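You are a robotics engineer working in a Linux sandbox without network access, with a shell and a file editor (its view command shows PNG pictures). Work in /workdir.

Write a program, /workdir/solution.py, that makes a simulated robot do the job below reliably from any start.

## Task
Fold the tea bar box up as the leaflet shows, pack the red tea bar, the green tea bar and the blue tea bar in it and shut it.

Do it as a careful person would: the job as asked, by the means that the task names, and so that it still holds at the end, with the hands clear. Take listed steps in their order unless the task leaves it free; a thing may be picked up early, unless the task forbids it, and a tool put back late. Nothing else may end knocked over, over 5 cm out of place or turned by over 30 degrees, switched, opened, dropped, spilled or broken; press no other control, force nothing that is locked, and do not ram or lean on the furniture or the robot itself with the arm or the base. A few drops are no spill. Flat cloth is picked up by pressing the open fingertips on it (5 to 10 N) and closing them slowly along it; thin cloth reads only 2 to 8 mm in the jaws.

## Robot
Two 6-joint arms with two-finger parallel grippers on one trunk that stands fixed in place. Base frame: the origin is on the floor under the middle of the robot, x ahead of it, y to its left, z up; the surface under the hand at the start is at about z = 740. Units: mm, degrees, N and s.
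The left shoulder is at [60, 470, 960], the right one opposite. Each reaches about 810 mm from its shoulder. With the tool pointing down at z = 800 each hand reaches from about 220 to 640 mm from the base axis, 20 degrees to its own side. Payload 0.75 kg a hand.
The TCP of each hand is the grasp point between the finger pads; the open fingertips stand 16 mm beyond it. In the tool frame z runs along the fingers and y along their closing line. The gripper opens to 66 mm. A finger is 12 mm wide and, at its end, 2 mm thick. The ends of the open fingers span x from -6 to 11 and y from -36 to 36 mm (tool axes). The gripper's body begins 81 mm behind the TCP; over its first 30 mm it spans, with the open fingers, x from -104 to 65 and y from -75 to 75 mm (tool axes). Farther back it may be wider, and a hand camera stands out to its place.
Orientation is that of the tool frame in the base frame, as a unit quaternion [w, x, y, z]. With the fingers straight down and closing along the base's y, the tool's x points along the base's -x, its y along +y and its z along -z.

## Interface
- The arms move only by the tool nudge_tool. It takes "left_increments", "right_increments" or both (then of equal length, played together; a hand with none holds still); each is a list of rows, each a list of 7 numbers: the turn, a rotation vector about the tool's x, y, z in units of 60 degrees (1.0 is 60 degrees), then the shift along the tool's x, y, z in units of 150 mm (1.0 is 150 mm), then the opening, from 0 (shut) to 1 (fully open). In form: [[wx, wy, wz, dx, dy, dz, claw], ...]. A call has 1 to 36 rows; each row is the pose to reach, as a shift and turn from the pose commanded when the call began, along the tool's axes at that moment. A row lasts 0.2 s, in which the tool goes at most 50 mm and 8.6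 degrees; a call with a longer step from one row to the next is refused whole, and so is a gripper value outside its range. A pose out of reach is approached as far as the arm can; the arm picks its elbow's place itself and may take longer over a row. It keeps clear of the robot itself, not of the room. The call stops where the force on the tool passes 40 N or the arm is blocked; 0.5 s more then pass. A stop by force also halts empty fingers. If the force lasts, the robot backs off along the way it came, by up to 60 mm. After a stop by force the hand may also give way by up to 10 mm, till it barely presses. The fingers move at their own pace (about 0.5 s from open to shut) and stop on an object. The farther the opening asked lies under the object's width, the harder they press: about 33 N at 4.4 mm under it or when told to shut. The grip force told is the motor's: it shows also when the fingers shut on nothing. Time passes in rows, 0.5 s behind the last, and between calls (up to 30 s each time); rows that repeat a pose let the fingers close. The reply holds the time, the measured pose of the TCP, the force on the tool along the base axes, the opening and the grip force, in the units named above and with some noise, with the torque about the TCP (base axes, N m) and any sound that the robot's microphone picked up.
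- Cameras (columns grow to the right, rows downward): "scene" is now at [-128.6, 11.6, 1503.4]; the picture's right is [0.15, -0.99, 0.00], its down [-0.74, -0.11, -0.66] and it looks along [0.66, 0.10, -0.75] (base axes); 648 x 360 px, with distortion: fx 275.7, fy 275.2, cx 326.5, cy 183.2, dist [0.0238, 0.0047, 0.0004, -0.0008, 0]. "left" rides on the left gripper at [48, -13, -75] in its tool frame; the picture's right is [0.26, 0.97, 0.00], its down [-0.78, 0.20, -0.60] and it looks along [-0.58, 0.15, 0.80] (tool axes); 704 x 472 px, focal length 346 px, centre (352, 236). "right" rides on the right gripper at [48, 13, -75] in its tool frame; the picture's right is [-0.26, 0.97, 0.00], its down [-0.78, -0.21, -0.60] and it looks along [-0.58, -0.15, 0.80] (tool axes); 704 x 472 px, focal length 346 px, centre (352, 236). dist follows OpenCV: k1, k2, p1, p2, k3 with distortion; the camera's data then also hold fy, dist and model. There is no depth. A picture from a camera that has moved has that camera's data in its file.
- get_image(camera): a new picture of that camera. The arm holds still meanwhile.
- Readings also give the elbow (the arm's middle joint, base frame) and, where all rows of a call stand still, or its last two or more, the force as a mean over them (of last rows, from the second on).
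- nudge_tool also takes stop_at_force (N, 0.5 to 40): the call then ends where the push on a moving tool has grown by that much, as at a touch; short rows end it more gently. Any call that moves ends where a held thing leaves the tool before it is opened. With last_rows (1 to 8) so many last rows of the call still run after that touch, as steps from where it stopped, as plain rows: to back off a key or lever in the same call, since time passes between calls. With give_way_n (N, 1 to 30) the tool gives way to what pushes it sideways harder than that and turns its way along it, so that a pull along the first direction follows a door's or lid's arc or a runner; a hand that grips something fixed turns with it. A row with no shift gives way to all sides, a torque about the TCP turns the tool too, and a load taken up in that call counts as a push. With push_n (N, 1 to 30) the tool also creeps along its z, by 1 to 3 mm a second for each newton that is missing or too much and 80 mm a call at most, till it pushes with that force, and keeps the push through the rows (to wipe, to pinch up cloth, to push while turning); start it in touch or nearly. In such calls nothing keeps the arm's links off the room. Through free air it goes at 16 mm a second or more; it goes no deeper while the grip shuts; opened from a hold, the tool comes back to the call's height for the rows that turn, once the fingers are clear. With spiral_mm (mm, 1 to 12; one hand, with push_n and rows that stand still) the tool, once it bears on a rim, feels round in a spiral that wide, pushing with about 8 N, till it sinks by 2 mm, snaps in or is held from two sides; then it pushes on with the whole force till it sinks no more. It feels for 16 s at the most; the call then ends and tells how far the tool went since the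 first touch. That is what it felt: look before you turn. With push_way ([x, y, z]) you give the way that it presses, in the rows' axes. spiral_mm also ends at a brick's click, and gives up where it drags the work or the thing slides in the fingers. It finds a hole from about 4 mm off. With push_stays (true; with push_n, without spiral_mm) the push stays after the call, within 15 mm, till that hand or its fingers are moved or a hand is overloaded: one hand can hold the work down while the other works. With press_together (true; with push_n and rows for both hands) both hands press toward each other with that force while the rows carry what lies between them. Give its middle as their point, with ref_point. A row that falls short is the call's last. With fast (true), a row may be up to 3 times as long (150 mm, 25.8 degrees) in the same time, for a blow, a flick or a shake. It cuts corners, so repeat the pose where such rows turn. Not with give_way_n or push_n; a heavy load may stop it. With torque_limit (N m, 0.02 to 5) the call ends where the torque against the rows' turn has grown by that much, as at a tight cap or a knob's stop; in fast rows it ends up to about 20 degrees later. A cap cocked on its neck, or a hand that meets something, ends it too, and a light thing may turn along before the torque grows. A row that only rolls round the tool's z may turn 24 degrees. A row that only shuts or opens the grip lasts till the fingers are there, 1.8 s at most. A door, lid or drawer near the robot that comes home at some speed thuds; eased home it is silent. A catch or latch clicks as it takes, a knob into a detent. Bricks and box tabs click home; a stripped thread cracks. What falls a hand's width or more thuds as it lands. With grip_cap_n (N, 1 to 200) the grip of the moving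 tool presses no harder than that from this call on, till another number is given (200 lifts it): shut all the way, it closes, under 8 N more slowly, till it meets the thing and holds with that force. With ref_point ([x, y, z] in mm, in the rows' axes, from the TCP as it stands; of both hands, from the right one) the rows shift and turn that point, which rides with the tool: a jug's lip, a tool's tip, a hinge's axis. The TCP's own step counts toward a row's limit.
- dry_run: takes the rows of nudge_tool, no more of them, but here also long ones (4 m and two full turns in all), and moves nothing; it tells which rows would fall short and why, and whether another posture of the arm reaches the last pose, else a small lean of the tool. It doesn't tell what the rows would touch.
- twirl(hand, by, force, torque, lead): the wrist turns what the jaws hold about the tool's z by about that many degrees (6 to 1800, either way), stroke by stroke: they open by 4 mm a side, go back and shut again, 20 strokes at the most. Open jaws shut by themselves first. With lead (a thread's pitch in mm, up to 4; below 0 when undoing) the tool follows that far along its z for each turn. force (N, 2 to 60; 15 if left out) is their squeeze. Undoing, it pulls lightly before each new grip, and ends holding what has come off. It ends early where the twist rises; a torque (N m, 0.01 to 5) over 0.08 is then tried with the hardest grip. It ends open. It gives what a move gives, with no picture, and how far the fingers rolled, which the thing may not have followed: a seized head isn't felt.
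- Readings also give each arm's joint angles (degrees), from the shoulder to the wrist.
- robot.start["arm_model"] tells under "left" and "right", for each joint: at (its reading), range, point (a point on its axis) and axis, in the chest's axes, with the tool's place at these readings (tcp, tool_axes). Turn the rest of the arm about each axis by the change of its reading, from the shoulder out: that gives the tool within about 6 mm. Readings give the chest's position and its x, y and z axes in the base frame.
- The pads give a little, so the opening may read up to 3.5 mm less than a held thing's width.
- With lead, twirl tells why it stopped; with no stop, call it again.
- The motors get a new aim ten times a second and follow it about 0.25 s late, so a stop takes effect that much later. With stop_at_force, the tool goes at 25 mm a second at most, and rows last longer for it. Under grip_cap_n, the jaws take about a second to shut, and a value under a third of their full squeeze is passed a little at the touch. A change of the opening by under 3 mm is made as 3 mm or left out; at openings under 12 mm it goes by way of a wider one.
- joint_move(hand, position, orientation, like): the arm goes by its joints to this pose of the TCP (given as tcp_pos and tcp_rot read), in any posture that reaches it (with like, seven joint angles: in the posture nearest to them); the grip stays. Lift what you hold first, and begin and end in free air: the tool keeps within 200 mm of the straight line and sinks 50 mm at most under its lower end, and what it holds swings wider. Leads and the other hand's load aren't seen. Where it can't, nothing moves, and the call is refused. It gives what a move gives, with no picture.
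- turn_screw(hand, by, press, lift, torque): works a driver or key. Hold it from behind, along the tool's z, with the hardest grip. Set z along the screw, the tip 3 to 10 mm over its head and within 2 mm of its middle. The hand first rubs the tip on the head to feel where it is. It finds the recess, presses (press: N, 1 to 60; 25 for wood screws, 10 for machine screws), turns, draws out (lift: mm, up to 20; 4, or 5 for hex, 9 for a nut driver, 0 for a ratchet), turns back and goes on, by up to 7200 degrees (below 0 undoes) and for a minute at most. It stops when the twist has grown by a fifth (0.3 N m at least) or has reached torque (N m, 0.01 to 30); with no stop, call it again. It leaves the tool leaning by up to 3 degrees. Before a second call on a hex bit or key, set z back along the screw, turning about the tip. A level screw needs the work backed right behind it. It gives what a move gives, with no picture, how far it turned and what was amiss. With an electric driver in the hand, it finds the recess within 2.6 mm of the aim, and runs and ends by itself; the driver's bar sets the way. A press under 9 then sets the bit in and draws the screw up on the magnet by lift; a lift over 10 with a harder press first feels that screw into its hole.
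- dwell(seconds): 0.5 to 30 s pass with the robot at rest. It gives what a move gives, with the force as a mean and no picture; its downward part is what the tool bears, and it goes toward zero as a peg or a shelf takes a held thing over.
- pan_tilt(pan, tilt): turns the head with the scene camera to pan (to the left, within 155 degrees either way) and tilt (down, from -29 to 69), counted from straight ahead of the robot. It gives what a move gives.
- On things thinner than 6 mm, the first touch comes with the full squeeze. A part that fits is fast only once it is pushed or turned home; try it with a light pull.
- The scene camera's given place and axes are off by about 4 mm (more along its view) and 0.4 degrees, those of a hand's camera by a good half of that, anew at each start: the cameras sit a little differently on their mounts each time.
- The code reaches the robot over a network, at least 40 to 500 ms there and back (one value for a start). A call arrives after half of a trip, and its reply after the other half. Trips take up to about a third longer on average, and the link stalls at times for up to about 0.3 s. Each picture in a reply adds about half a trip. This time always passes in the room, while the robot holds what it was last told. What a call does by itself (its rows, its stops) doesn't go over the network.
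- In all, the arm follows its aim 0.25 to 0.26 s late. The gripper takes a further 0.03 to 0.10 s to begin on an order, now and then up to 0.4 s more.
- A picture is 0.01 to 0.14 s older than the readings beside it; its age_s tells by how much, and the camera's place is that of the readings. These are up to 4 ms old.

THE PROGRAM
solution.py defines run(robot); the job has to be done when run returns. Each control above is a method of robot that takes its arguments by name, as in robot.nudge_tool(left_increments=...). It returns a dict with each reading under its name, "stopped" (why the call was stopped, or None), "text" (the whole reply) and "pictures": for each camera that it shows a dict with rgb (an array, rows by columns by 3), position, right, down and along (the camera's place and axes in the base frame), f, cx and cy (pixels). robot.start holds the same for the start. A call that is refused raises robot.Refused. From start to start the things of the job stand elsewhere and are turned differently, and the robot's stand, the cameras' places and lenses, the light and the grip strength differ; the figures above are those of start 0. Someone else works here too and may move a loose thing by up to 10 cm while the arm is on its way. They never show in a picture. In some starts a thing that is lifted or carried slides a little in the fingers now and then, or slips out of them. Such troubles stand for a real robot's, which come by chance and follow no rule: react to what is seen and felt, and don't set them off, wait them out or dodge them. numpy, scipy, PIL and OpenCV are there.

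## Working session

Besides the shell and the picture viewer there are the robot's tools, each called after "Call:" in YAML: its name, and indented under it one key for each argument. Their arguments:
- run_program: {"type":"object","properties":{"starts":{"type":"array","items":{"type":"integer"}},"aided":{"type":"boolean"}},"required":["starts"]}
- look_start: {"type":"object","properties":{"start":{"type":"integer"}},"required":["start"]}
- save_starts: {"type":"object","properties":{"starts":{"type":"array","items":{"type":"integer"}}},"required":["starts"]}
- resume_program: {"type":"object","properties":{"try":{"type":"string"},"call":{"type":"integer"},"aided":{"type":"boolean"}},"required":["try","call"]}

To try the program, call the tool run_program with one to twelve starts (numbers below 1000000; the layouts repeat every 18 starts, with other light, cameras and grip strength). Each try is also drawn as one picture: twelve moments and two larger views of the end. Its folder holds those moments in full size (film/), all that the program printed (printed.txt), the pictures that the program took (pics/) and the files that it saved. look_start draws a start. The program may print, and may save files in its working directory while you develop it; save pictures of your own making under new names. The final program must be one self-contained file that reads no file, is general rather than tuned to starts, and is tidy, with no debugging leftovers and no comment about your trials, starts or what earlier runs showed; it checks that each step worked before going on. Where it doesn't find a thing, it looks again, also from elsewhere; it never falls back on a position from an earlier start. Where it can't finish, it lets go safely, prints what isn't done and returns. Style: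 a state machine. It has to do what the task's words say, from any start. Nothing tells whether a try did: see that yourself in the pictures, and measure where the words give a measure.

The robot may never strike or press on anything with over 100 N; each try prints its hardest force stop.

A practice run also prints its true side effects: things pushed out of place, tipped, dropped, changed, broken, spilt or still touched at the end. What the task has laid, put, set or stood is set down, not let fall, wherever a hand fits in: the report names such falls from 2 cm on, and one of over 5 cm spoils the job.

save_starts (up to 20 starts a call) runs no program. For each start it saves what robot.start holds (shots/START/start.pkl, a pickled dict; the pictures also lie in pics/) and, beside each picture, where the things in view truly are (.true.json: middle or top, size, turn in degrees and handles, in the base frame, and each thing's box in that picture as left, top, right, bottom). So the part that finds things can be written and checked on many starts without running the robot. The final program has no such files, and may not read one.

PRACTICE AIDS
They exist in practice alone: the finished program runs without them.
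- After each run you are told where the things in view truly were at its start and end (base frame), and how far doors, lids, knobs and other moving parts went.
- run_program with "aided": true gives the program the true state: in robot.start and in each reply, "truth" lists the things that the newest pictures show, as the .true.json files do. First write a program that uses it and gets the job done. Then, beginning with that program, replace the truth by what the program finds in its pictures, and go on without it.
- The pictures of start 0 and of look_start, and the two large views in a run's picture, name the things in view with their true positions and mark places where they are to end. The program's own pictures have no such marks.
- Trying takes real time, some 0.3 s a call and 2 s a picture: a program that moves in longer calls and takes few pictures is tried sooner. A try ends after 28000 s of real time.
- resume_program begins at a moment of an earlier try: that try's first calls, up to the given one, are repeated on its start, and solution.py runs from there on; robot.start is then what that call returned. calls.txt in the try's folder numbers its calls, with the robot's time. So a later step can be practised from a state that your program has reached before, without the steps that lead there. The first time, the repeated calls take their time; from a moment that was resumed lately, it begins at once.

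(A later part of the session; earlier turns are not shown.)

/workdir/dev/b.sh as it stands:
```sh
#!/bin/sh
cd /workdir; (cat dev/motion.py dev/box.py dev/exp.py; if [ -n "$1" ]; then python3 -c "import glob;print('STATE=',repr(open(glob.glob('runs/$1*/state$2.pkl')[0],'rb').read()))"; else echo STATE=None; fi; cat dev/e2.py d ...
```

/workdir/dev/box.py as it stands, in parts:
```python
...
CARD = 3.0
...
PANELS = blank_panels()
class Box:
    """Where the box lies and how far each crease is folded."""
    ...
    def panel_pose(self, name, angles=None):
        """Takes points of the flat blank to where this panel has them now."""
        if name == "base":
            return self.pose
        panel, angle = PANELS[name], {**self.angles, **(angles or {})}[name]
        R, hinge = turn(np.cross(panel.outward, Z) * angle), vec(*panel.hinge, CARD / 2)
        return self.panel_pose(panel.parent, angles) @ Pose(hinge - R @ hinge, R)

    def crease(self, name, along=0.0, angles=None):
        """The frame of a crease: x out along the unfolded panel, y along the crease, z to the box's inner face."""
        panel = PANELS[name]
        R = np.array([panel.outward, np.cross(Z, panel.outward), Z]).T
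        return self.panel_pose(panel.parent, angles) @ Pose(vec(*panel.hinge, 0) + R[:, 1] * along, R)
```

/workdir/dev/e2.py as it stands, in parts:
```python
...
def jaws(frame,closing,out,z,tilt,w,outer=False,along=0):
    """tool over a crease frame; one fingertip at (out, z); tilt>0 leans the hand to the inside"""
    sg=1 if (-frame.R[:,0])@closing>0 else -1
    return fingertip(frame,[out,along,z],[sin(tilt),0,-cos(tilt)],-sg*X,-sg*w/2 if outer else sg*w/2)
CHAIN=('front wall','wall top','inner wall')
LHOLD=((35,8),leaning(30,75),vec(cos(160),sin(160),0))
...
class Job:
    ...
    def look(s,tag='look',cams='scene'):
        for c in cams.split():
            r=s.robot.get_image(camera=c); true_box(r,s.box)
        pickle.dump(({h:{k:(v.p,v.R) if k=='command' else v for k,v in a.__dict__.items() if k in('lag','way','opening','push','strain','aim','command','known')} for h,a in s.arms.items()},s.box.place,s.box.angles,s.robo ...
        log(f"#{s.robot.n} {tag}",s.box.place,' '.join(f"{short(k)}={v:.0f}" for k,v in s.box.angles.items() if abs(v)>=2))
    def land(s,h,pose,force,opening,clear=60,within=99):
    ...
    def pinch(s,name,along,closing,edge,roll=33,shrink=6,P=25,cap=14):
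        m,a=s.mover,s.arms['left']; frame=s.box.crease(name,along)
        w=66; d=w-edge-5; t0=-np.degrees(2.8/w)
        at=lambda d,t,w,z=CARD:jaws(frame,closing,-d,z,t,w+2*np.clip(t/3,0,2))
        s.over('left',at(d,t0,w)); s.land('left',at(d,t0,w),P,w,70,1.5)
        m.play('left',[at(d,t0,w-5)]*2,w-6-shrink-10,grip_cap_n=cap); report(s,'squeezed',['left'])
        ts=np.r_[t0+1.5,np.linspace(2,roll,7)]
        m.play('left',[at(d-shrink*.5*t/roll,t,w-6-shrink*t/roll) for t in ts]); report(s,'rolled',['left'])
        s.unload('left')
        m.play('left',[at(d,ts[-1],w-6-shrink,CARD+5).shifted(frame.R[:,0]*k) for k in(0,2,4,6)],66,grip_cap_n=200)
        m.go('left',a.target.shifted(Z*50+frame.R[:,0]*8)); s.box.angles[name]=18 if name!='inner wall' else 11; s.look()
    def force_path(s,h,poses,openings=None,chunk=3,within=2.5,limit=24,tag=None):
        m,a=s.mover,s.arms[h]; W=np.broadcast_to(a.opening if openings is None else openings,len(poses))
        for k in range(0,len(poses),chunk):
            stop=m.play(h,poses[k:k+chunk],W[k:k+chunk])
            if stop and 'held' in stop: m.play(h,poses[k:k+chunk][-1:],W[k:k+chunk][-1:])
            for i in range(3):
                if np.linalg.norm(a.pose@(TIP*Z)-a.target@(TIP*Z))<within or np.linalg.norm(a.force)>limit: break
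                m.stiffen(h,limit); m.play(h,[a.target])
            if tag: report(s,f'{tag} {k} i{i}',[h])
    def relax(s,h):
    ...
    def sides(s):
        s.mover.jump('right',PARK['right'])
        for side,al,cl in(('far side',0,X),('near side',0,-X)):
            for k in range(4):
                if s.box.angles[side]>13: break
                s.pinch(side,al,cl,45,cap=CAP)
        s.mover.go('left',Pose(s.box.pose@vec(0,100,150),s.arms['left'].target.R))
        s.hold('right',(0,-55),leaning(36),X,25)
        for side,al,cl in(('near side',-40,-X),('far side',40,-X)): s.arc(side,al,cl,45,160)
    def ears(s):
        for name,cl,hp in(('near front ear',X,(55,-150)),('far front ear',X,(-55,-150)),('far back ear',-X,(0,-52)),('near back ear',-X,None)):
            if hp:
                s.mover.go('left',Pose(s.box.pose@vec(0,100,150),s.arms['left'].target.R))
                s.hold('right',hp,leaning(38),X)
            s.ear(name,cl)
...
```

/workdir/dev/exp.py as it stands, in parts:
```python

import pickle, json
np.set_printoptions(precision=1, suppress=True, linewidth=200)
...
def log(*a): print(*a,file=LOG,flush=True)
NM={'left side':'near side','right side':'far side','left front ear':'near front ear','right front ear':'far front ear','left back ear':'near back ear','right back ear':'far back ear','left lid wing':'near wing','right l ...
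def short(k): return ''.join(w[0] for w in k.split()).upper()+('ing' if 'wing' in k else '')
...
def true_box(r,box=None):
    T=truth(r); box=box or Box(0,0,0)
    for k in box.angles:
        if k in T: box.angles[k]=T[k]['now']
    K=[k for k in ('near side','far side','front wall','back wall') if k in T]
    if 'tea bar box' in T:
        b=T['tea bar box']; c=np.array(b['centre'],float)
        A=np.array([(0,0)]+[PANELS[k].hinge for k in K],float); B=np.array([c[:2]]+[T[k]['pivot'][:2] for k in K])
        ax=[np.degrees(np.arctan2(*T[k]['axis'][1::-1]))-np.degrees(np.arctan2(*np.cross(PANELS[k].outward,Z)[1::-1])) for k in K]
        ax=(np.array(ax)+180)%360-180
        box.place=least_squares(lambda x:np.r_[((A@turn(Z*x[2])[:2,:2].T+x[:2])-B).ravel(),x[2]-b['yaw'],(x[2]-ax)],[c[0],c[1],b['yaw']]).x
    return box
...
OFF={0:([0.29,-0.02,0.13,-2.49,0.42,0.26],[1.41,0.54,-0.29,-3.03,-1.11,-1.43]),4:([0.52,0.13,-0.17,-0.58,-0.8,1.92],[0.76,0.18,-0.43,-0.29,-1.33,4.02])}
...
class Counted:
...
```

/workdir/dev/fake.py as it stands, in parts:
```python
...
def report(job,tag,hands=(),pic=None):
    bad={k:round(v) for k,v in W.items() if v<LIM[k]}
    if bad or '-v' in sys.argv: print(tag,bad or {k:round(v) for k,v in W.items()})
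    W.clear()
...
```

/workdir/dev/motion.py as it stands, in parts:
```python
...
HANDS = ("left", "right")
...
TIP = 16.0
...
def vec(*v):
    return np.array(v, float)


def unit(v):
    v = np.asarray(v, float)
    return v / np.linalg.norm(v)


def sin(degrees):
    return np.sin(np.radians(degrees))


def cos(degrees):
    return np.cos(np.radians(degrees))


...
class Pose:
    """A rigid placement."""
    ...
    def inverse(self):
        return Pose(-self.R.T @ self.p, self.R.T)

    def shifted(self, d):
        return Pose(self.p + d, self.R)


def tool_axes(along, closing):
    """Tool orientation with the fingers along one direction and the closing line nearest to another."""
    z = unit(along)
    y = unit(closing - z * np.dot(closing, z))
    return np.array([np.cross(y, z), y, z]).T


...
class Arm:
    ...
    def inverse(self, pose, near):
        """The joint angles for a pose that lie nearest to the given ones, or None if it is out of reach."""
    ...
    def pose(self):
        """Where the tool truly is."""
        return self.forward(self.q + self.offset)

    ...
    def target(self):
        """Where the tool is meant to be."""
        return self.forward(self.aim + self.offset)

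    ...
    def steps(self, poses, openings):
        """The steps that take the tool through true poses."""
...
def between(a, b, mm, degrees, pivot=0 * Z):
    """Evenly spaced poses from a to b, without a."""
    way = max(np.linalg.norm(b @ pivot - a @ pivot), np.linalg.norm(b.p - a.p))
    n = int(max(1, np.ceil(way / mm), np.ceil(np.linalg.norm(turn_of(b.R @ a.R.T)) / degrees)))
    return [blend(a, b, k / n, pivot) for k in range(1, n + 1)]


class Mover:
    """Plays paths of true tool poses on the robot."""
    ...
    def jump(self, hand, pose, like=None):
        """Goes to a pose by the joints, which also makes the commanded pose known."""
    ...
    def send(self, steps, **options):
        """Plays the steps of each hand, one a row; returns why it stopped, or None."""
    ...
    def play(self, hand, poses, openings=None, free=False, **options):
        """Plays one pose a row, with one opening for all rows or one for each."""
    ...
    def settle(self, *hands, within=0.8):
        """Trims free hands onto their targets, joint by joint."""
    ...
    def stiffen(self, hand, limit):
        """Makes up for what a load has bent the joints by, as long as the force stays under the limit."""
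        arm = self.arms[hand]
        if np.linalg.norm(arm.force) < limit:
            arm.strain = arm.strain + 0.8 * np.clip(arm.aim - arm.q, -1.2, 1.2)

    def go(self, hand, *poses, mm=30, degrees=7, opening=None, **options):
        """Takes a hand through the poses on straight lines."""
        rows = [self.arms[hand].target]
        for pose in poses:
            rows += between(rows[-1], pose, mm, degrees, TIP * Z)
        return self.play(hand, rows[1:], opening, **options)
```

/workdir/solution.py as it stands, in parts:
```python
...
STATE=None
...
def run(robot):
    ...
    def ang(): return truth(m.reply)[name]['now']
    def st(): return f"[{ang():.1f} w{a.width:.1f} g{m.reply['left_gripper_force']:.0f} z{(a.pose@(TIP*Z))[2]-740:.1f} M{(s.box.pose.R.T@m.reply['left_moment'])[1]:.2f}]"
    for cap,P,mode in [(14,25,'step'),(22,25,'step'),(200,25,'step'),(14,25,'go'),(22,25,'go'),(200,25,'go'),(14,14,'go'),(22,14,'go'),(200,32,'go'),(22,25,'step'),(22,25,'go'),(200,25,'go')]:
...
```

```bash
cd /workdir && cat dev/fake.py && cat > dev/e3.py <<'E'


PARK={'left':Pose([280,380,1000],tool_axes(-Z,-X)),'right':Pose([300,-300,980],tool_axes(-Z,X))}
CLOSING={'left':-X,'right':X}
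def kept(a): return max(0,.57*(a-11.4))
def way(a): return vec(cos(a),sin(a))
def leaning(closing,x=0,y=0):
    return tool_axes(-vec(np.tan(np.radians(x)),np.tan(np.radians(y)),1),closing)
def fingertip(point,normal,axes,opening=0.0,finger=0):
    middle=vec(2.5,finger*(opening/2+1),TIP); half=vec(6,1 if finger else opening/2+2,0)
    return Pose(point+normal*(abs(normal@axes)@half)-axes@middle,axes)
def jaws(frame,closing,out,z,tilt,w=0,outer=False):
    """tool over a crease frame; one fingertip at (out, z); tilt>0 leans the hand to the inside"""
    sg=1 if (-frame.R[:,0])@closing>0 else -1
    R=tool_axes([sin(tilt),0,-cos(tilt)],-sg*X)
    return frame@Pose(vec(out,0,z)-R@vec(2.5,-sg*w/2 if outer else sg*w/2,TIP),R)
CHAIN=('front wall','wall top','inner wall')
BACK=('back wall','lid')
class Job:
    def __init__(s,robot,n=0):
        s.robot=Counted(robot); s.mover=Mover(s.robot); s.arms=s.mover.arms
        for h,o in zip(HANDS,OFF[n]): s.arms[h].offset=np.array(o)
        s.box=true_box(robot.start)
        if STATE:
            A,s.box.place,s.box.angles,s.robot.n=pickle.loads(STATE)
            for h in HANDS:
                d=A[h]; d['command']=Pose(*d['command']); s.arms[h].__dict__.update(d)
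    def look(s,tag='look',cams='scene'):
        for c in cams.split():
            r=s.robot.get_image(camera=c); true_box(r,s.box)
        s.seen=r
        pickle.dump(({h:{k:(v.p,v.R) if k=='command' else v for k,v in a.__dict__.items() if k in('lag','way','opening','push','strain','aim','command','known')} for h,a in s.arms.items()},s.box.place,s.box.angles,s.robot.n),open(f'state{s.robot.n}.pkl','wb'))
        log(f"#{s.robot.n} {tag}",s.box.place,' '.join(f"{short(k)}={v:.0f}" for k,v in s.box.angles.items() if abs(v)>=2))
    def come(s,h,start,opening,up=60,frm=Z):
        m,a=s.mover,s.arms[h]; above=start.shifted(frm*up); q=a.inverse(above,a.aim)
        if q is None or abs(q-a.aim).max()>45 or not hasattr(a,'known'): m.jump(h,above); a.known=1
        near=start.shifted(frm*6)
        m.play(h,between(a.target,above,40,8)+between(above,near,25,8)+between(near,start,4,8),opening,free=True,grip_cap_n=200); m.settle(h,within=1.2)
    def land(s,h,pose,force,opening,up=60):
        m,a=s.mover,s.arms[h]
        s.come(h,pose.shifted(Z*5),opening,up)
        m.go(h,pose.shifted(-Z*3),mm=3)
        a.push=-Z*force*.8; m.go(h,pose,mm=3)
        for k in range(3):
            d=force-a.force[2]
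            if abs(d)<4: break
            a.push=a.push-Z*d*.8; m.go(h,pose)
    def unload(s,h):
        a=s.arms[h]; a.push=np.zeros(3); a.strain=np.zeros(6); s.mover.go(h,a.target.shifted(Z*1.5))
    def lift(s,h,up=70):
        a=s.arms[h]; a.push=np.zeros(3); a.strain=np.zeros(6); s.mover.go(h,a.target.shifted(Z*2),a.target.shifted(Z*up))
    def drag(s,goal):
        m=s.mover
        f={'left':lambda b:b.pose@fingertip(vec(0,183,CARD),Z,leaning(-X)),'right':lambda b:b.pose@fingertip(vec(0,-95,CARD),Z,leaning(X,0,-30))}
        for h in HANDS: s.land(h,f[h](s.box),8,0)
        a=s.box.place; goal=goal+np.r_[unit(goal[:2]-a[:2])*10,0]; n=int(np.hypot(*(goal-a)[:2])/12)+4
        m.send({h:s.arms[h].steps([f[h](Box(*(a+(goal-a)*t))) for t in np.arange(1,n+1)/n],[0]*n) for h in HANDS})
        for h in HANDS: s.lift(h)
        s.box.place=goal; s.look('dragged')
    def aside(s,h):
        a=s.arms[h]
        if a.push.any(): s.lift(h,80)
        s.mover.go(h,s.box.pose@Pose([0,a.side*230,150],leaning(CLOSING[h],0,a.side*10)),mm=45,free=True)
    def hold(s,h,point,lean,opening=0,force=24):
        a=s.arms[h]
        if a.push.any(): s.lift(h,80)
        s.land(h,s.box.pose@fingertip(vec(*point,CARD),Z,leaning(CLOSING[h],0,a.side*lean),opening),force,opening,80); report(s,'hold',[h])
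    def pinch(s,h,name,along,closing,edge,roll=28,cap=20):
        m,a=s.mover,s.arms[h]; frame=s.box.crease(name,along,dict.fromkeys(s.box.angles,0))
        w=66; d=w-edge-7; t0=-np.degrees(2.8/w)
        at=lambda d,t,w,z=CARD:jaws(frame,closing,-d,z,t,w+2*np.clip(t/3,0,2))
        s.land(h,at(d,t0,w),26,w,70); e=frame.inverse()@(a.pose@(TIP*Z))
        m.play(h,[at(d,t0,w-8)]*4,edge-5,grip_cap_n=cap); w=a.width; tip=frame.inverse()@(a.pose@(TIP*Z)); d=w/2-tip[0]; g=m.reply[h+'_gripper_force']
        ts=np.r_[t0+1.5,np.linspace(2,roll,6)]
        m.play(h,[at(d,t,w-4*(t/roll)**2) for t in ts]); report(s,f'pinch land {e} w {w} d {d:.1f} g {g:.0f} rolled',[h])
        s.unload(h); last=at(d,roll,w-4,CARD+5)
        m.play(h,[last.shifted(frame.R[:,0]*k) for k in(0,2,4,6)]+between(last,last.shifted(Z*60+frame.R[:,0]*14),30,8),66,grip_cap_n=200)
        s.box.angles[name]=18; s.look()
    def force_path(s,h,poses,openings=None,chunk=3,within=2.5,limit=24,tag=None):
        m,a=s.mover,s.arms[h]; W=np.broadcast_to(a.opening if openings is None else openings,len(poses))
        for k in range(0,len(poses),chunk):
            stop=m.play(h,poses[k:k+chunk],W[k:k+chunk])
            if stop and 'held' in stop: m.play(h,poses[k:k+chunk][-1:],W[k:k+chunk][-1:])
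            for i in range(3):
                if np.linalg.norm(a.pose@(TIP*Z)-a.target@(TIP*Z))<within or np.linalg.norm(a.force)>limit: break
                m.stiffen(h,limit); m.play(h,[a.target])
            if tag: report(s,f'{tag} {k} i{i}',[h])
    def arc(s,name,along,closing,length,final,tilt=-8):
        m,a=s.mover,s.arms['left']; th0=s.box.angles[name]; frame=s.box.crease(name,along)
        edge=lambda t:length*way(t)+1.5*way(t-90)+[0,1.5]
        low=min(edge(th0)[1]-2.5,9)
        tip=lambda t,pre:jaws(frame,closing,*(edge(t)-low*way(max(t,86+tilt))-pre*way(max(t-90,0))),tilt,66,True)
        s.come('left',tip(th0,-6),66)
        m.play('left',[tip(th0,0),tip(th0,5)]+[tip(t,np.interp(t,[60,120],[5,2])) for t in np.linspace(th0,120,11)[1:]]); report(s,f'arc 120',['left'])
        s.force_path('left',[tip(t,0) for t in np.linspace(120,final,7)[1:]],within=1.5,limit=26,tag='arc')
        a.strain=np.zeros(6); P=[tip(t,-2) for t in np.linspace(final,kept(final)-10,7)]
        m.play('left',P+between(P[-1],P[-1].shifted(Z*60),30,8)); s.box.angles[name]=kept(final); s.look()
    def ear(s,h,name,final,r=44,z=14):
        m,a=s.mover,s.arms[h]; panel=PANELS[name]; side=PANELS[panel.parent]
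        inward,along=-side.outward,panel.outward; finger=-np.sign(CLOSING[h]@inward); ls=s.box.angles[panel.parent]
        hinge=vec(side.hinge[0],panel.hinge[1],z)-inward*z*cos(ls)
        def at(b,w,clear=0,r=r):
            R=leaning(CLOSING[h],inward[0]*np.interp(b,[85,120,150],[0,15,27]),along[1]*24)
            n=along*sin(b)-inward*cos(b)
            return s.box.pose@fingertip(hinge+r*(along*cos(b)+inward*sin(b))+n*(1.5+clear),n,R,w,finger)
        b0=s.box.angles[name]; width=lambda b:np.interp(b,[20,70,100,120],[40,22,18,0])
        start=at(min(b0,20),40,8) if b0>0 else at(0,40,10-58*sin(b0))
        s.come(h,start,40,55)
        B=np.linspace(max(b0,0),final,13)
        m.play(h,between(start,at(B[0],40),15,8)+[at(b,width(b)) for b in B[1:7]],[40]*len(between(start,at(B[0],40),15,8))+[width(b) for b in B[1:7]]); report(s,f'ear {B[6]:.0f}',[h])
        s.force_path(h,[at(b,width(b)) for b in B[7:]],[width(b) for b in B[7:]],chunk=6,within=2,tag='ear')
        a.strain=np.zeros(6); P=[at(b,0,3) for b in np.linspace(final,kept(final)-12,6)]
        m.play(h,P+between(P[-1],P[-1].shifted(Z*70),35,8)); s.box.angles[name]=kept(final); s.look()
    def raise_edge(s,h,name,along,closing,edge,names=None,roll=28):
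        for k in range(3):
            if sum(s.box.angles[n] for n in names or [name])>11: break
            s.pinch(h,name,along,closing,edge,roll)
    def sides(s):
        s.aside('right')
        for side,al,cl in(('far side',30,X),('near side',-30,-X)): s.raise_edge('left',side,al,cl,45)
        s.aside('left'); s.hold('right',(0,-50),32,50)
        for side,al,cl in(('near side',-45,-X),('far side',45,-X)): s.arc(side,al,cl,45,156)
    def ears(s):
        s.aside('right'); s.hold('left',(0,100),25,60)
        for name in('near front ear','far front ear'): s.ear('right',name,152)
        s.aside('left'); s.hold('right',(0,-104),8,60)
        for name in('near back ear','far back ear'): s.ear('left',name,172,40)
    def on(s,names,A,y,off=0):
        return (s.box.crease(names[0]).inverse()@(s.box.panel_pose(names[-1],dict(zip(names,A)))@vec(0,y,-off)))[[0,2]]
    def chain_path(s,keys,step=8):
        K=np.array(keys,float); phi=K.sum(1); P=np.linspace(phi[0],phi[-1],int(abs(phi[-1]-phi[0])/step)+2)
        return [vec(*(np.interp(p,phi,K[:,j]) for j in range(K.shape[1]))) for p in P]
    def front(s):
        s.aside('right'); s.hold('left',(0,30),38)
        s.raise_edge('right','inner wall',0,Y,42,CHAIN,33)
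    def roll(s,closing=Y,along=-14,tilt=-38):
        m,a=s.mover,s.arms['right']; frame=s.box.crease('front wall',along); A0=vec(*(s.box.angles[k] for k in CHAIN))
        low0=min(s.on(CHAIN,A0,-165.5)[1]-3,12)
        def behind(A,pre,w=0):
            phi=A.sum(); low=np.interp(phi,[A0.sum(),60],[low0,13])
            p=s.on(CHAIN,A,-165.5)-low*way(max(phi,115+tilt))+(2-pre)*way(max(phi-90,0))
            return jaws(frame,closing,*p,tilt,w)
        s.come('right',behind(A0,-7),0)
        A1=np.maximum(A0,0)+[92,7,4]; A1[0]=92
        P=s.chain_path([A0,A1],9)
        W=[np.interp(A.sum(),[85,110],[0,66]) for A in P]
        m.play('right',[behind(A0,0)]+[behind(A,np.interp(A.sum(),[40,80],[5,2]),w) for A,w in zip(P[:6],W)],[0]+W[:6]); report(s,f'raised {P[5]}',['right'])
        m.play('right',[behind(A,np.interp(A.sum(),[40,80],[5,2]),w) for A,w in zip(P[6:],W[6:])],W[6:]); report(s,f'raised {P[-1]}',['right'])
        def straddle(A):
            phi=A.sum(); i=s.on(CHAIN,A,-152.5,1)
            t=np.interp(phi,[130,184,212,260],[tilt,-22,0,3]); w=min(66,(1.5+np.interp(phi,[150,180],[30,0])-i[0])/cos(t))
            return jaws(frame,closing,*i,t,w),w
        P=[straddle(A) for A in s.chain_path([A1,(92,42,50),(90,58,77),(90,72,105)],7)[1:]]
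        s.force_path('right',[p for p,w in P],[w for p,w in P],within=2.5,tag='roll')
        m.play('right',[a.target]*3,0); report(s,'squeezed',HANDS); s.look()
    def lid_flaps(s):
        s.hold('right',(0,45),30,60)
        for name,al,cl in(('near wing',-12,-X),('far wing',12,-X),('flap',0,-Y)):
            s.raise_edge('left',name,al,cl,37,roll=24); s.arc(name,al,cl,37,178)
    def lift_lid(s,total=62):
        m,a=s.mover,s.arms['left']
        def at(A):
            P=s.box.panel_pose('lid',dict(zip(BACK,A))); R=s.box.pose.R@leaning(-X,0,25-A.sum()*.9)
            return Pose(P@vec(-82,190,17)-R@vec(2.5,0,TIP),R)
        A0=vec(*(s.box.angles[k] for k in BACK)); s.come('left',at(A0),30)
        m.play('left',[a.target]*4,0,grip_cap_n=10); report(s,'wing gripped',['left'])
        m.play('left',[at(A) for A in s.chain_path([A0,(total*.55,total*.45)],7)]); report(s,'lid lifted',['left'])
        m.play('left',[at(A) for A in s.chain_path([(kept(total*.55),kept(total*.45)),(total*.55,total*.45)],9)[::-1]]); report(s,'lid eased',['left'])
        m.play('left',[a.target]*2+between(a.target,a.target.shifted(-a.target.R[:,2]*60),30,8),30,grip_cap_n=200); s.look()
    def behind_lid(s,A,low,tilt,pre=0):
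        phi=A.sum(); p=s.on(BACK,A,250.7)-low*way(max(phi,115+tilt))+(2-pre)*way(max(phi-90,0))
        return jaws(s.box.crease('back wall'),-Y,*p,tilt)
    def back_wall(s):
        m,a=s.mover,s.arms['left']; A0=vec(*(s.box.angles[k] for k in BACK))
        s.come('left',s.behind_lid(A0,20,-45,-10),0)
        m.play('left',[s.behind_lid(A,20,-45,2) for A in s.chain_path([A0,(54,41)],8)]); report(s,'lid up',['left'])
        K=np.array([(20,54,41),(72,66,39),(108,76,32),(136,90,17)]); P=[s.behind_lid(vec(np.interp(u,K[:,0],K[:,1]),np.interp(u,K[:,0],K[:,2])),u,-45,1) for u in np.linspace(20,136,9)]
        m.play('left',P[:5]); report(s,'slid',['left']); s.force_path('left',P[5:],chunk=4,tag='wall up')
        a.strain=np.zeros(6); out=s.box.pose.R@Y
        m.go('left',a.target.shifted(out*30+Z*8),a.target.shifted(out*110+Z*60),a.target.shifted(out*150+Z*160),mm=20); s.look()
E
cat > dev/r.py <<'E'
def run(robot):
    n=0 if true_box(robot.start).place[1]>40 else 4
    s=Job(robot,n); m=s.mover
    s.look(); s.drag(vec(378,65,0))
    if n==0: s.sides(); s.ears(); s.front(); s.roll()
    else: s.aside('left'); s.lid_flaps(); s.hold('right',(0,-22),12); s.lift_lid(); s.back_wall()
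E
sed -i 's#dev/e2.py#dev/e3.py#' dev/b.sh; dev/b.sh; python3 dev/fake.py
```

```text
"""offline: perfect tracking, reports reach and clearances per reported stage"""
import pickle,sys,os
os.chdir('/tmp')
exec(open('/workdir/solution.py').read())
def panel_points(box,st=6):
    out=[]
    for k,p in PANELS.items():
        o=np.array(p.outline); g=np.stack(np.meshgrid(np.arange(o[:,0].min(),o[:,0].max()+1,st),np.arange(o[:,1].min(),o[:,1].max()+1,st)),-1).reshape(-1,2)
        g=g[[cv2.pointPolygonTest(o.astype('f4'),(float(a),float(b)),False)>=0 for a,b in g]]
        e=np.concatenate([np.linspace(a,b,int(np.linalg.norm(a-b)/st)+2) for a,b in zip(o,np.roll(o,1,0))]); g=np.r_[g,e]
        out.append(box.panel_pose(k)@np.c_[g,np.full(len(g),1.5)])
    return np.concatenate(out)
W={}
JOB=[None]
def measure(self,cur,moving):
    P={h:hand_points(a,a.forward(cur[h].q+a.offset),cur[h].opening,cur[h].q+a.offset) for h,a in self.arms.items()}
    d=cKDTree(P['left'][0]).query(P['right'][0],distance_upper_bound=99)[0].min()
    B=np.concatenate([P[h][0][P[h][1]:] for h in moving])
    bp=panel_points(JOB[0].box); bp=bp[bp[:,2]>748]
    v=dict(hands=min(d,99),table=B[:,2].min()-740,platform=np.hypot(np.maximum(B[:,0]-165,0),np.maximum(B[:,2]-850,0)).min(),
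           box=cKDTree(bp).query(B,distance_upper_bound=99)[0].min() if len(bp) else 99,
           wrist=min(abs(cur[h].q[4]) for h in moving),elbow=min(cur[h].q[2] for h in moving),roll=min(175-abs(cur[h].q[5]) for h in moving))
    for k in v: W[k]=min(W.get(k,99),v[k])
def fsend(self,steps,**o):
    n=max(map(len,steps.values()))
    for k in sorted({*range(0,n,2),n-1}):
        measure(self,{h:steps[h][min(k,len(steps[h])-1)] if h in steps else Step(a.aim,0,0,a.opening) for h,a in self.arms.items()},steps)
    for h in steps:
        a=self.arms[h]; a.aim,a.way,a.command,a.opening=steps[h][-1]; a.q=a.aim.copy(); a.force=-a.push; a.width=a.opening
def fjump(self,h,pose,like=None):
    a=self.arms[h]; q=a.inverse(pose,vec(45,40,60,0,70,0) if like is None else like)
    if q is None: raise Trouble(f'jump {h} {pose.p}')
    q0=a.q
    for t in np.linspace(0,1,8): measure(self,{g:Step(q0+(q-q0)*t if g==h else b.aim,0,0,b.opening) for g,b in self.arms.items()},[h])
    a.aim=q-a.offset; a.q=a.aim.copy()
Mover.send=fsend; Mover.jump=fjump
LIM=dict(hands=22,table=22,platform=25,box=12,wrist=15,elbow=25,roll=10)
def report(job,tag,hands=(),pic=None):
    bad={k:round(v) for k,v in W.items() if v<LIM[k]}
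    if bad or '-v' in sys.argv: print(tag,bad or {k:round(v) for k,v in W.items()})
    W.clear()
def flook(s,tag='look',cams=''):
    report(s,tag); print('  --',s.box.place,' '.join(f"{short(k)}={v:.0f}" for k,v in s.box.angles.items() if abs(v)>=2))
Job.look=flook
_init=Job.__init__
def finit(s,robot,n=0):
    _init(s,robot,n); JOB[0]=s; s.box=Box(400,58,-9)
Job.__init__=finit
class R:
    start=pickle.load(open('/workdir/shots/0/start.pkl','rb')); Refused=Exception
    def __getattr__(s,k): return lambda **a:s.start
if __name__=='__main__': run(R())
  -- [400.  58.  -9.] 
  -- [368.5  68.    0. ] 
  -- [368.5  68.    0. ] NWing=18
arc 120 {'platform': 24}
  -- [368.5  68.    0. ] NWing=95
  -- [368.5  68.    0. ] NWing=95 FWing=18
  -- [368.5  68.    0. ] NWing=95 FWing=95
  -- [368.5  68.    0. ] F=18 NWing=95 FWing=95Traceback (most recent call last):
  File "/workdir/dev/fake.py", line 52, in <module>
    if __name__=='__main__': run(R())
                             ~~~^^^^^
  File "<string>", line 636, in run
  File "<string>", line 609, in lid_flaps
  File "<string>", line 543, in arc
  File "<string>", line 488, in come
  File "<string>", line 280, in play
  File "<string>", line 191, in steps
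Trouble: the left hand can't reach [366. 327. 763.]
```

```bash
cd /workdir && sed -i "s/('flap',0,-Y)/('flap',0,Y)/; s/crease('back wall'),-Y,/crease('back wall'),Y,/; s/s.box.place=goal; s.look('dragged')/s.box.place=goal0; s.look('dragged')/; s/a=s.box.place; goal=goal+/a=s.box.place; goal0=goal; goal=goal+/" dev/e3.py && sed -i "s/^    n=0 if.*/    n=int(os.environ['N']) if 'N' in os.environ else 0 if true_box(robot.start).place[1]>40 else 4/" dev/r.py && sed -i 's/^import pickle, json/import pickle, json, os/' dev/exp.py && dev/b.sh && N=4 python3 dev/fake.py; N=0 python3 dev/fake.py
```

```text
  -- [400.  58.  -9.] 
  -- [378.  65.   0.] 
  -- [378.  65.   0.] NWing=18
  -- [378.  65.   0.] NWing=95
  -- [378.  65.   0.] NWing=95 FWing=18
  -- [378.  65.   0.] NWing=95 FWing=95
  -- [378.  65.   0.] F=18 NWing=95 FWing=95
  -- [378.  65.   0.] F=95 NWing=95 FWing=95
  -- [378.  65.   0.] F=95 NWing=95 FWing=95
lid up {'table': -6}
  -- [378.  65.   0.] F=95 NWing=95 FWing=95
  -- [400.  58.  -9.] 
  -- [378.  65.   0.] 
  -- [378.  65.   0.] FS=18
  -- [378.  65.   0.] NS=18 FS=18
arc 120 {'platform': 22}
  -- [378.  65.   0.] NS=82 FS=18
  -- [378.  65.   0.] NS=82 FS=82
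  -- [378.  65.   0.] NS=82 NFE=80 FS=82
ear 0 i0 {'box': 5, 'roll': 5}
look {'box': 5, 'roll': 5}
  -- [378.  65.   0.] NS=82 NFE=80 FS=82 FFE=80
  -- [378.  65.   0.] NS=82 NFE=80 NBE=92 FS=82 FFE=80
ear 0 i0 {'wrist': 6}
look {'wrist': 4, 'roll': 8}
  -- [378.  65.   0.] NS=82 NFE=80 NBE=92 FS=82 FFE=80 FBE=92Traceback (most recent call last):
  File "/workdir/dev/fake.py", line 52, in <module>
    if __name__=='__main__': run(R())
                             ~~~^^^^^
  File "<string>", line 635, in run
  File "<string>", line 585, in front
  File "<string>", line 567, in raise_edge
  File "<string>", line 525, in pinch
  File "<string>", line 280, in play
  File "<string>", line 191, in steps
Trouble: the right hand can't reach [380. -62. 766.]
```

```bash
cd /workdir && python3 - <<'E'
s=open('dev/e3.py').read()
a=s.index("    def ear(s"); b=s.index("    def raise_edge")
s=s[:a]+'''    def ear(s,h,name,final,r=44,z=17):
        m,a=s.mover,s.arms[h]; panel=PANELS[name]; side=PANELS[panel.parent]
        inward,along=-side.outward,panel.outward; outer=-np.sign(CLOSING[h]@inward)
        hinge=vec(side.hinge[0],panel.hinge[1],z)-inward*z*cos(s.box.angles[panel.parent]); R=leaning(CLOSING[h],0,along[1]*24)
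        def at(b,w,finger,clear=0):
            n=along*sin(b)-inward*cos(b)
            return s.box.pose@fingertip(hinge+r*(along*cos(b)+inward*sin(b))+n*(1.5+clear),n,R,w,finger),w
        astride=lambda b,gap,clear=0:at(b,min(66,r*sin(b)-1.5*cos(b)+1.5+gap),-outer,clear)
        play=lambda P:m.play(h,[p for p,w in P],[w for p,w in P])
        b0=s.box.angles[name]
        start=(at(min(b0,30),40,outer,8) if b0>0 else at(0,40,outer,10-58*sin(b0)))[0]
        s.come(h,start,40,55); first=np.clip(b0,0,30)
        play([(p,40) for p in between(start,at(first,40,outer)[0],15,8)]+[at(b,np.interp(b,[20,70],[40,22]),outer) for b in np.linspace(first,102,8)[1:]]+[at(102,w,outer) for w in(10,0)]); report(s,'ear 102',[h])
        play([at(84,w,-outer) for w in(0,14,28,42,56,66,66)]+[astride(b,np.interp(b,[90,130,final],[20,6,0])) for b in np.linspace(96,final,8)]+[astride(final,0)]*2); report(s,'ear squeezed',[h])
        P=[astride(b,np.interp(b,[110,final],[20,8]),3) for b in np.linspace(final,kept(final)-10,6)]
        play(P+[(p,P[-1][1]) for p in between(P[-1][0],P[-1][0].shifted(Z*70),35,8)]); s.box.angles[name]=kept(final); s.look()
'''+s[b:]
s=s.replace("s.raise_edge('right','inner wall',0,Y,42,CHAIN,33)","s.raise_edge('right','inner wall',-47,Y,45,CHAIN,34)")
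s=s.replace("(('far side',30,X),('near side',-30,-X))","(('far side',50,X),('near side',-30,-X))").replace("45,156)","45,157)")
s=s.replace("30,grip_cap_n=200); s.look()\n    def behind_lid","30,grip_cap_n=200); s.box.angles.update(zip(BACK,(12,9))); s.look()\n    def behind_lid")
s=s.replace("s.box.angles[name]=18; s.look()","s.box.angles[name]=16; s.look()")
open('dev/e3.py','w').write(s)
E
sed -i 's/378,65,0/378,52,0/' dev/r.py; dev/b.sh && N=4 python3 dev/fake.py | grep -v '^  --'; N=0 python3 dev/fake.py -v | grep -v '^  --' | cut -c1-150
```

```text
look {'box': 3}
look {}
dragged {'hands': 99, 'table': 46, 'platform': 99, 'box': 99, 'wrist': 25, 'elbow': 63, 'roll': 48}
pinch land [19.  -2.5  1.6] w 40.0 d 5.0 g 0 rolled {'hands': 99, 'table': 59, 'platform': 99, 'box': 99, 'wrist': 36, 'elbow': 48, 'roll': 48}
look {'hands': 99, 'table': 59, 'platform': 99, 'box': 99, 'wrist': 37, 'elbow': 80, 'roll': 99}
pinch land [19.  -2.5  1.6] w 40.0 d 5.0 g 0 rolled {'hands': 99, 'table': 59, 'platform': 28, 'box': 99, 'wrist': 43, 'elbow': 79, 'roll': 21}
look {'hands': 99, 'table': 59, 'platform': 89, 'box': 99, 'wrist': 73, 'elbow': 79, 'roll': 42}
hold {'hands': 99, 'table': 41, 'platform': 99, 'box': 66, 'wrist': 31, 'elbow': 82, 'roll': 42}
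arc 120 {'platform': 21}
arc 0 i0 {'hands': 28, 'table': 99, 'platform': 91, 'box': 99, 'wrist': 46, 'elbow': 94, 'roll': 24}
arc 3 i0 {'hands': 24, 'table': 99, 'platform': 97, 'box': 92, 'wrist': 46, 'elbow': 93, 'roll': 24}
look {'hands': 24, 'table': 99, 'platform': 68, 'box': 92, 'wrist': 46, 'elbow': 93, 'roll': 20}
arc 120 {'hands': 32, 'table': 86, 'platform': 92, 'box': 72, 'wrist': 54, 'elbow': 41, 'roll': 21}
arc 0 i0 {'hands': 27, 'table': 99, 'platform': 99, 'box': 99, 'wrist': 68, 'elbow': 67, 'roll': 43}
arc 3 i0 {'hands': 24, 'table': 99, 'platform': 99, 'box': 92, 'wrist': 66, 'elbow': 70, 'roll': 43}
look {'hands': 24, 'table': 99, 'platform': 99, 'box': 92, 'wrist': 66, 'elbow': 53, 'roll': 43}
hold {'hands': 59, 'table': 44, 'platform': 99, 'box': 34, 'wrist': 28, 'elbow': 53, 'roll': 44}
ear 102 {'hands': 99, 'table': 75, 'platform': 58, 'box': 51, 'wrist': 25, 'elbow': 91, 'roll': 49}
ear squeezed {'hands': 99, 'table': 75, 'platform': 58, 'box': 43, 'wrist': 27, 'elbow': 90, 'roll': 44}
look {'hands': 99, 'table': 75, 'platform': 55, 'box': 43, 'wrist': 26, 'elbow': 90, 'roll': 44}
ear 102 {'hands': 99, 'table': 75, 'platform': 73, 'box': 51, 'wrist': 35, 'elbow': 75, 'roll': 47}
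ear squeezed {'hands': 99, 'table': 75, 'platform': 99, 'box': 43, 'wrist': 43, 'elbow': 55, 'roll': 49}
look {'hands': 99, 'table': 75, 'platform': 99, 'box': 43, 'wrist': 47, 'elbow': 55, 'roll': 49}
hold {'hands': 99, 'table': 61, 'platform': 99, 'box': 45, 'wrist': 29, 'elbow': 70, 'roll': 36}
ear 102 {'hands': 99, 'table': 75, 'platform': 58, 'box': 54, 'wrist': 21, 'elbow': 99, 'roll': 66}
ear squeezed {'hands': 85, 'table': 75, 'platform': 53, 'box': 43, 'wrist': 21, 'elbow': 99, 'roll': 69}
look {'hands': 85, 'table': 75, 'platform': 53, 'box': 43, 'wrist': 21, 'elbow': 99, 'roll': 66}
ear 102 {'hands': 99, 'table': 75, 'platform': 74, 'box': 54, 'wrist': 31, 'elbow': 94, 'roll': 66}
ear squeezed {'hands': 85, 'table': 75, 'platform': 99, 'box': 43, 'wrist': 36, 'elbow': 79, 'roll': 68}
look {'hands': 85, 'table': 75, 'platform': 99, 'box': 43, 'wrist': 40, 'elbow': 79, 'roll': 68}
hold {'hands': 99, 'table': 26, 'platform': 99, 'box': 35, 'wrist': 30, 'elbow': 78, 'roll': 36}
pinch land [19.   2.5  1.6] w 40.0 d 5.0 g 0 rolled {'hands': 49, 'table': 49, 'platform': 99, 'box': 21, 'wrist': 47, 'elbow': 47, 'roll': 50}
look {'hands': 49, 'table': 49, 'platform': 99, 'box': 21, 'wrist': 99, 'elbow': 47, 'roll': 99}
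raised [38.3  2.9 17.7] {'hands': 59, 'table': 30, 'platform': 99, 'box': 65, 'wrist': 31, 'elbow': 53, 'roll': 99}
raised [92.  7. 20.] {'hands': 90, 'table': 84, 'platform': 99, 'box': 79, 'wrist': 32, 'elbow': 99, 'roll': 99}
roll 0 i0 {'hands': 81, 'table': 85, 'platform': 99, 'box': 75, 'wrist': 32, 'elbow': 97, 'roll': 99}
roll 3 i0 {'hands': 72, 'table': 87, 'platform': 99, 'box': 77, 'wrist': 32, 'elbow': 91, 'roll': 99}
roll 6 i0 {'hands': 63, 'table': 94, 'platform': 99, 'box': 73, 'wrist': 35, 'elbow': 84, 'roll': 99}
roll 9 i0 {'hands': 44, 'table': 99, 'platform': 99, 'box': 72, 'wrist': 41, 'elbow': 70, 'roll': 99}
roll 12 i0 {'hands': 20}
roll 15 i0 {'hands': 16}
roll 18 i0 {'hands': 16}
roll 21 i0 {'hands': 17}
squeezed {'hands': 19}
look {}
```

```bash
cd /workdir && sed -i 's/closing=Y,along=-14,tilt=-38/closing=Y,along=-47,tilt=-38/; s/,-165.5)/,-168.5)/g; s/np.interp(phi,\[A0.sum(),60\],\[low0,13\])/np.interp(phi,[A0.sum(),60],[low0,16])/' dev/e3.py && dev/b.sh && N=0 python3 dev/fake.py | grep -v '^  --'
```

```text
arc 120 {'platform': 21}
roll 15 i0 {'hands': 20}
roll 18 i0 {'hands': 20}
roll 21 i0 {'hands': 21}
```

Call:
run_program:
  starts: [0,4]
  aided: true

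```text
start 0: the program crashed; ended at 28 s after 17 calls; force stops 0; side effects: none; picture: runs/031_start0/film.png
truly, at the start (base frame, mm): tea bar box middle [400.0, 58.0, 741.0], turned -9.0 degrees; tea bar middle [568.0, -317.0, 749.0], turned 29.0 degrees; tea bar box inside top [400.0, 60.0, 743.0], turned -9.0 degrees; tea bar middle [413.0, -242.0, 749.0], turned 169.0 degrees; tea bar middle [632.0, -202.0, 749.0], turned -165.0 degrees; tea bar box inner wall middle [378.0, -86.0, 741.0], turned to 0.0 degrees (shut 90.0, open 0.0); tea bar box wall top middle [382.0, -61.0, 741.0], turned to -0.0 degrees (shut 90.0, open 0.0); tea bar box left side middle [292.0, 74.0, 741.0], turned to 0.0 degrees (shut 90.0, open 0.0); tea bar box front wall middle [386.0, -35.0, 741.0], turned to -0.0 degrees (shut 90.0, open 0.0); tea bar box right front ear middle [493.0, -54.0, 741.0], turned to -0.0 degrees (shut 90.0, open 0.0); tea bar box left back ear middle [306.0, 167.0, 741.0], turned to 0.0 degrees (shut 90.0, open 0.0); tea bar box left front ear middle [278.0, -21.0, 741.0], turned to -0.0 degrees (shut 90.0, open 0.0); tea bar box back wall middle [414.0, 151.0, 741.0], turned to -0.0 degrees (shut 90.0, open 0.0); tea bar box left lid wing middle [330.0, 257.0, 741.0], turned to 0.0 degrees (shut 90.0, open 0.0); tea bar box lid middle [428.0, 239.0, 741.0], turned to -0.0 degrees (shut 90.0, open 0.0); tea bar box right side middle [508.0, 42.0, 741.0], turned to 0.0 degrees (shut 90.0, open 0.0)
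truly, at the end (base frame, mm): tea bar box middle [386.0, 46.0, 742.0], turned -8.0 degrees; tea bar middle [568.0, -317.0, 749.0], turned 29.0 degrees; tea bar box inside top [387.0, 48.0, 743.0], turned -8.0 degrees; tea bar middle [413.0, -242.0, 749.0], turned 169.0 degrees; tea bar middle [632.0, -202.0, 749.0], turned -165.0 degrees; tea bar box right side middle [494.0, 31.0, 742.0], turned to 0.0 degrees (shut 90.0, open 0.0); tea bar box right back ear middle [507.0, 123.0, 742.0], turned to 0.0 degrees (shut 90.0, open 0.0); tea bar box back wall middle [400.0, 139.0, 742.0], turned to -0.0 degrees (shut 90.0, open 0.0); tea bar box right front ear middle [481.0, -65.0, 742.0], turned to 0.0 degrees (shut 90.0, open 0.0); tea bar box right lid wing middle [511.0, 216.0, 742.0], turned to 0.0 degrees (shut 90.0, open 0.0); tea bar box inner wall middle [366.0, -98.0, 742.0], turned to 0.0 degrees (shut 90.0, open 0.0); tea bar box wall top middle [369.0, -73.0, 742.0], turned to 0.1 degrees (shut 90.0, open 0.0); tea bar box front wall middle [373.0, -47.0, 742.0], turned to -0.0 degrees (shut 90.0, open 0.0); tea bar box lid middle [412.0, 227.0, 741.0], turned to 0.0 degrees (shut 90.0, open 0.0); tea bar box left front ear middle [265.0, -34.0, 742.0], turned to 0.0 degrees (shut 90.0, open 0.0); tea bar box left side middle [278.0, 61.0, 742.0], turned to 0.0 degrees (shut 90.0, open 0.0)
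truly, parts that move: tea bar box inner wall turns from 90 (shut) to 0 (open) degrees: 0 at the start, 0 to 0 on the way, 0 at the end; tea bar box wall top turns from 90 (shut) to 0 (open) degrees: -0 at the start, -0 to 0.1 on the way, 0.1 at the end; tea bar box left side turns from 90 (shut) to 0 (open) degrees: 0 at the start, 0 to 0 on the way, 0 at the end; tea bar box front wall turns from 90 (shut) to 0 (open) degrees: -0 at the start, -0 to -0 on the way, -0 at the end; tea bar box right front ear turns from 90 (shut) to 0 (open) degrees: -0 at the start, -0 to -0 on the way, 0 at the end; tea bar box left back ear turns from 90 (shut) to 0 (open) degrees: 0 at the start, 0 to 0 on the way, 0 at the end; tea bar box left front ear turns from 90 (shut) to 0 (open) degrees: -0 at the start, -0 to -0 on the way, 0 at the end; tea bar box back wall turns from 90 (shut) to 0 (open) degrees: -0 at the start, -0 to -0 on the way, -0 at the end
Traceback (most recent call last):
  File "solution.py", line 635, in run
    if n==0: s.sides(); s.ears(); s.front(); s.roll()
             ~~~~~~~^^
  File "solution.py", line 570, in sides
    for side,al,cl in(('far side',50,X),('near side',-30,-X)): s.raise_edge('left',side,al,cl,45)
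                                                               ~~~~~~~~~~~~^^^^^^^^^^^^^^^^^^^^^^
  File "solution.py", line 567, in raise_edge
    s.pinch(h,name,along,closing,edge,roll)
    ~~~~~~~^^^^^^^^^^^^^^^^^^^^^^^^^^^^^^^^
  File "solution.py", line 522, in pinch
    s.land(h,at(d,t0,w),26,w,70); e=frame.inverse()@(a.pose@(TIP*Z))
    ~~~~~~^^^^^^^^^^^^^^^^^^^^^^
  File "solution.py", line 491, in land
    s.come(h,pose.shifted(Z*5),opening,up)
    ~~~~~~^^^^^^^^^^^^^^^^^^^^^^^^^^^^^^^^
  File "solution.py", line 488, in come
    m.play(h,between(a.target,above,40,8)+between(above,near,25,8)+between(near,start,4,8),opening,free=True,grip_cap_n=200); m.settle(h,within=1.2)
    ~~~~~~^^^^^^^^^^^^^^^^^^^^^^^^^^^^^^^^^^^^^^^^^^^^^^^^^^^^^^^^^^^^^^^^^^^^^^^^^^^^^^^^^^^^^^^^^^^^^^^^^^^^^^^^^^^^^^^^^^
  File "solution.py", line 280, in play
    stop = self.send({hand: arm.steps(poses, openings)}, **options)
                            ~~~~~~~~~^^^^^^^^^^^^^^^^^
  File "solution.py", line 191, in steps
    raise Trouble(f"the {self.hand} hand can't reach {np.round(pose.p)}")
<run_path>.Trouble: the left hand can't reach [498.  78. 769.]

start 4: the program ran to its end; ended at 229 s after 141 calls; force stops 0; side effects: gs flat box is still touched; picture: runs/031_start4/film.png
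truly, at the start (base frame, mm): tea bar box middle [404.0, 11.0, 741.0], turned -6.0 degrees; tea bar middle [405.0, -271.0, 749.0], turned 91.0 degrees; tea bar box inside top [405.0, 13.0, 743.0], turned -6.0 degrees; tea bar middle [597.0, -99.0, 749.0], turned -78.0 degrees; tea bar middle [518.0, -218.0, 749.0], turned -51.0 degrees; tea bar box left back ear middle [305.0, 115.0, 741.0], turned to 0.0 degrees (shut 90.0, open 0.0); tea bar box back wall middle [414.0, 105.0, 741.0], turned to -0.0 degrees (shut 90.0, open 0.0); tea bar box left side middle [296.0, 22.0, 741.0], turned to 0.0 degrees (shut 90.0, open 0.0); tea bar box left lid wing middle [325.0, 206.0, 741.0], turned to 0.0 degrees (shut 90.0, open 0.0); tea bar box lid middle [423.0, 193.0, 741.0], turned to -0.0 degrees (shut 90.0, open 0.0); tea bar box left front ear middle [286.0, -75.0, 741.0], turned to -0.0 degrees (shut 90.0, open 0.0); tea bar box front wall middle [395.0, -83.0, 741.0], turned to -0.0 degrees (shut 90.0, open 0.0); tea bar box right back ear middle [522.0, 93.0, 741.0], turned to 0.0 degrees (shut 90.0, open 0.0); tea bar box right side middle [513.0, 0.0, 741.0], turned to 0.0 degrees (shut 90.0, open 0.0); tea bar box right lid wing middle [522.0, 186.0, 741.0], turned to 0.0 degrees (shut 90.0, open 0.0); tea bar box lid flap middle [431.0, 277.0, 741.0], turned to 0.0 degrees (shut 90.0, open 0.0)
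truly, at the end (base frame, mm): tea bar box middle [381.0, 53.0, 741.0], turned 1.0 degrees; tea bar middle [405.0, -271.0, 749.0], turned 91.0 degrees; tea bar box inside top [381.0, 55.0, 743.0], turned 1.0 degrees; tea bar middle [597.0, -99.0, 749.0], turned -78.0 degrees; tea bar middle [518.0, -218.0, 749.0], turned -51.0 degrees; tea bar box front wall middle [382.0, -41.0, 742.0], turned to 0.1 degrees (shut 90.0, open 0.0); tea bar box wall top middle [382.0, -67.0, 742.0], turned to 0.1 degrees (shut 90.0, open 0.0); tea bar box lid flap middle [378.0, 236.0, 876.0], turned to 100.0 degrees (shut 90.0, open 0.0); tea bar box left side middle [272.0, 52.0, 742.0], turned to 0.1 degrees (shut 90.0, open 0.0); tea bar box right side middle [490.0, 55.0, 742.0], turned to 0.0 degrees (shut 90.0, open 0.0); tea bar box inner wall middle [383.0, -92.0, 742.0], turned to -0.0 degrees (shut 90.0, open 0.0); tea bar box back wall middle [379.0, 143.0, 755.0], turned to 36.9 degrees (shut 90.0, open 0.0); tea bar box left front ear middle [273.0, -45.0, 742.0], turned to 0.0 degrees (shut 90.0, open 0.0); tea bar box right front ear middle [491.0, -42.0, 742.0], turned to 0.1 degrees (shut 90.0, open 0.0); tea bar box lid middle [378.0, 206.0, 818.0], turned to 10.5 degrees (shut 90.0, open 0.0); tea bar box left back ear middle [270.0, 145.0, 742.0], turned to 0.0 degrees (shut 90.0, open 0.0)
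truly, parts that move: tea bar box left back ear turns from 90 (shut) to 0 (open) degrees: 0 at the start, 0 to 0 on the way, 0 at the end; tea bar box back wall turns from 90 (shut) to 0 (open) degrees: -0 at the start, -0 to 86.3 on the way, 36.9 at the end; tea bar box left side turns from 90 (shut) to 0 (open) degrees: 0 at the start, 0 to 0.1 on the way, 0.1 at the end; tea bar box left lid wing turns from 90 (shut) to 0 (open) degrees: 0 at the start, 0 to 172 on the way, 89.3 at the end; tea bar box lid turns from 90 (shut) to 0 (open) degrees: -0 at the start, -0 to 27.1 on the way, 10.5 at the end; tea bar box left front ear turns from 90 (shut) to 0 (open) degrees: -0 at the start, -0 to -0 on the way, 0 at the end; tea bar box front wall turns from 90 (shut) to 0 (open) degrees: -0 at the start, -0 to 0.1 on the way, 0.1 at the end; tea bar box right back ear turns from 90 (shut) to 0 (open) degrees: 0 at the start, 0 to 0 on the way, 0 at the end
```

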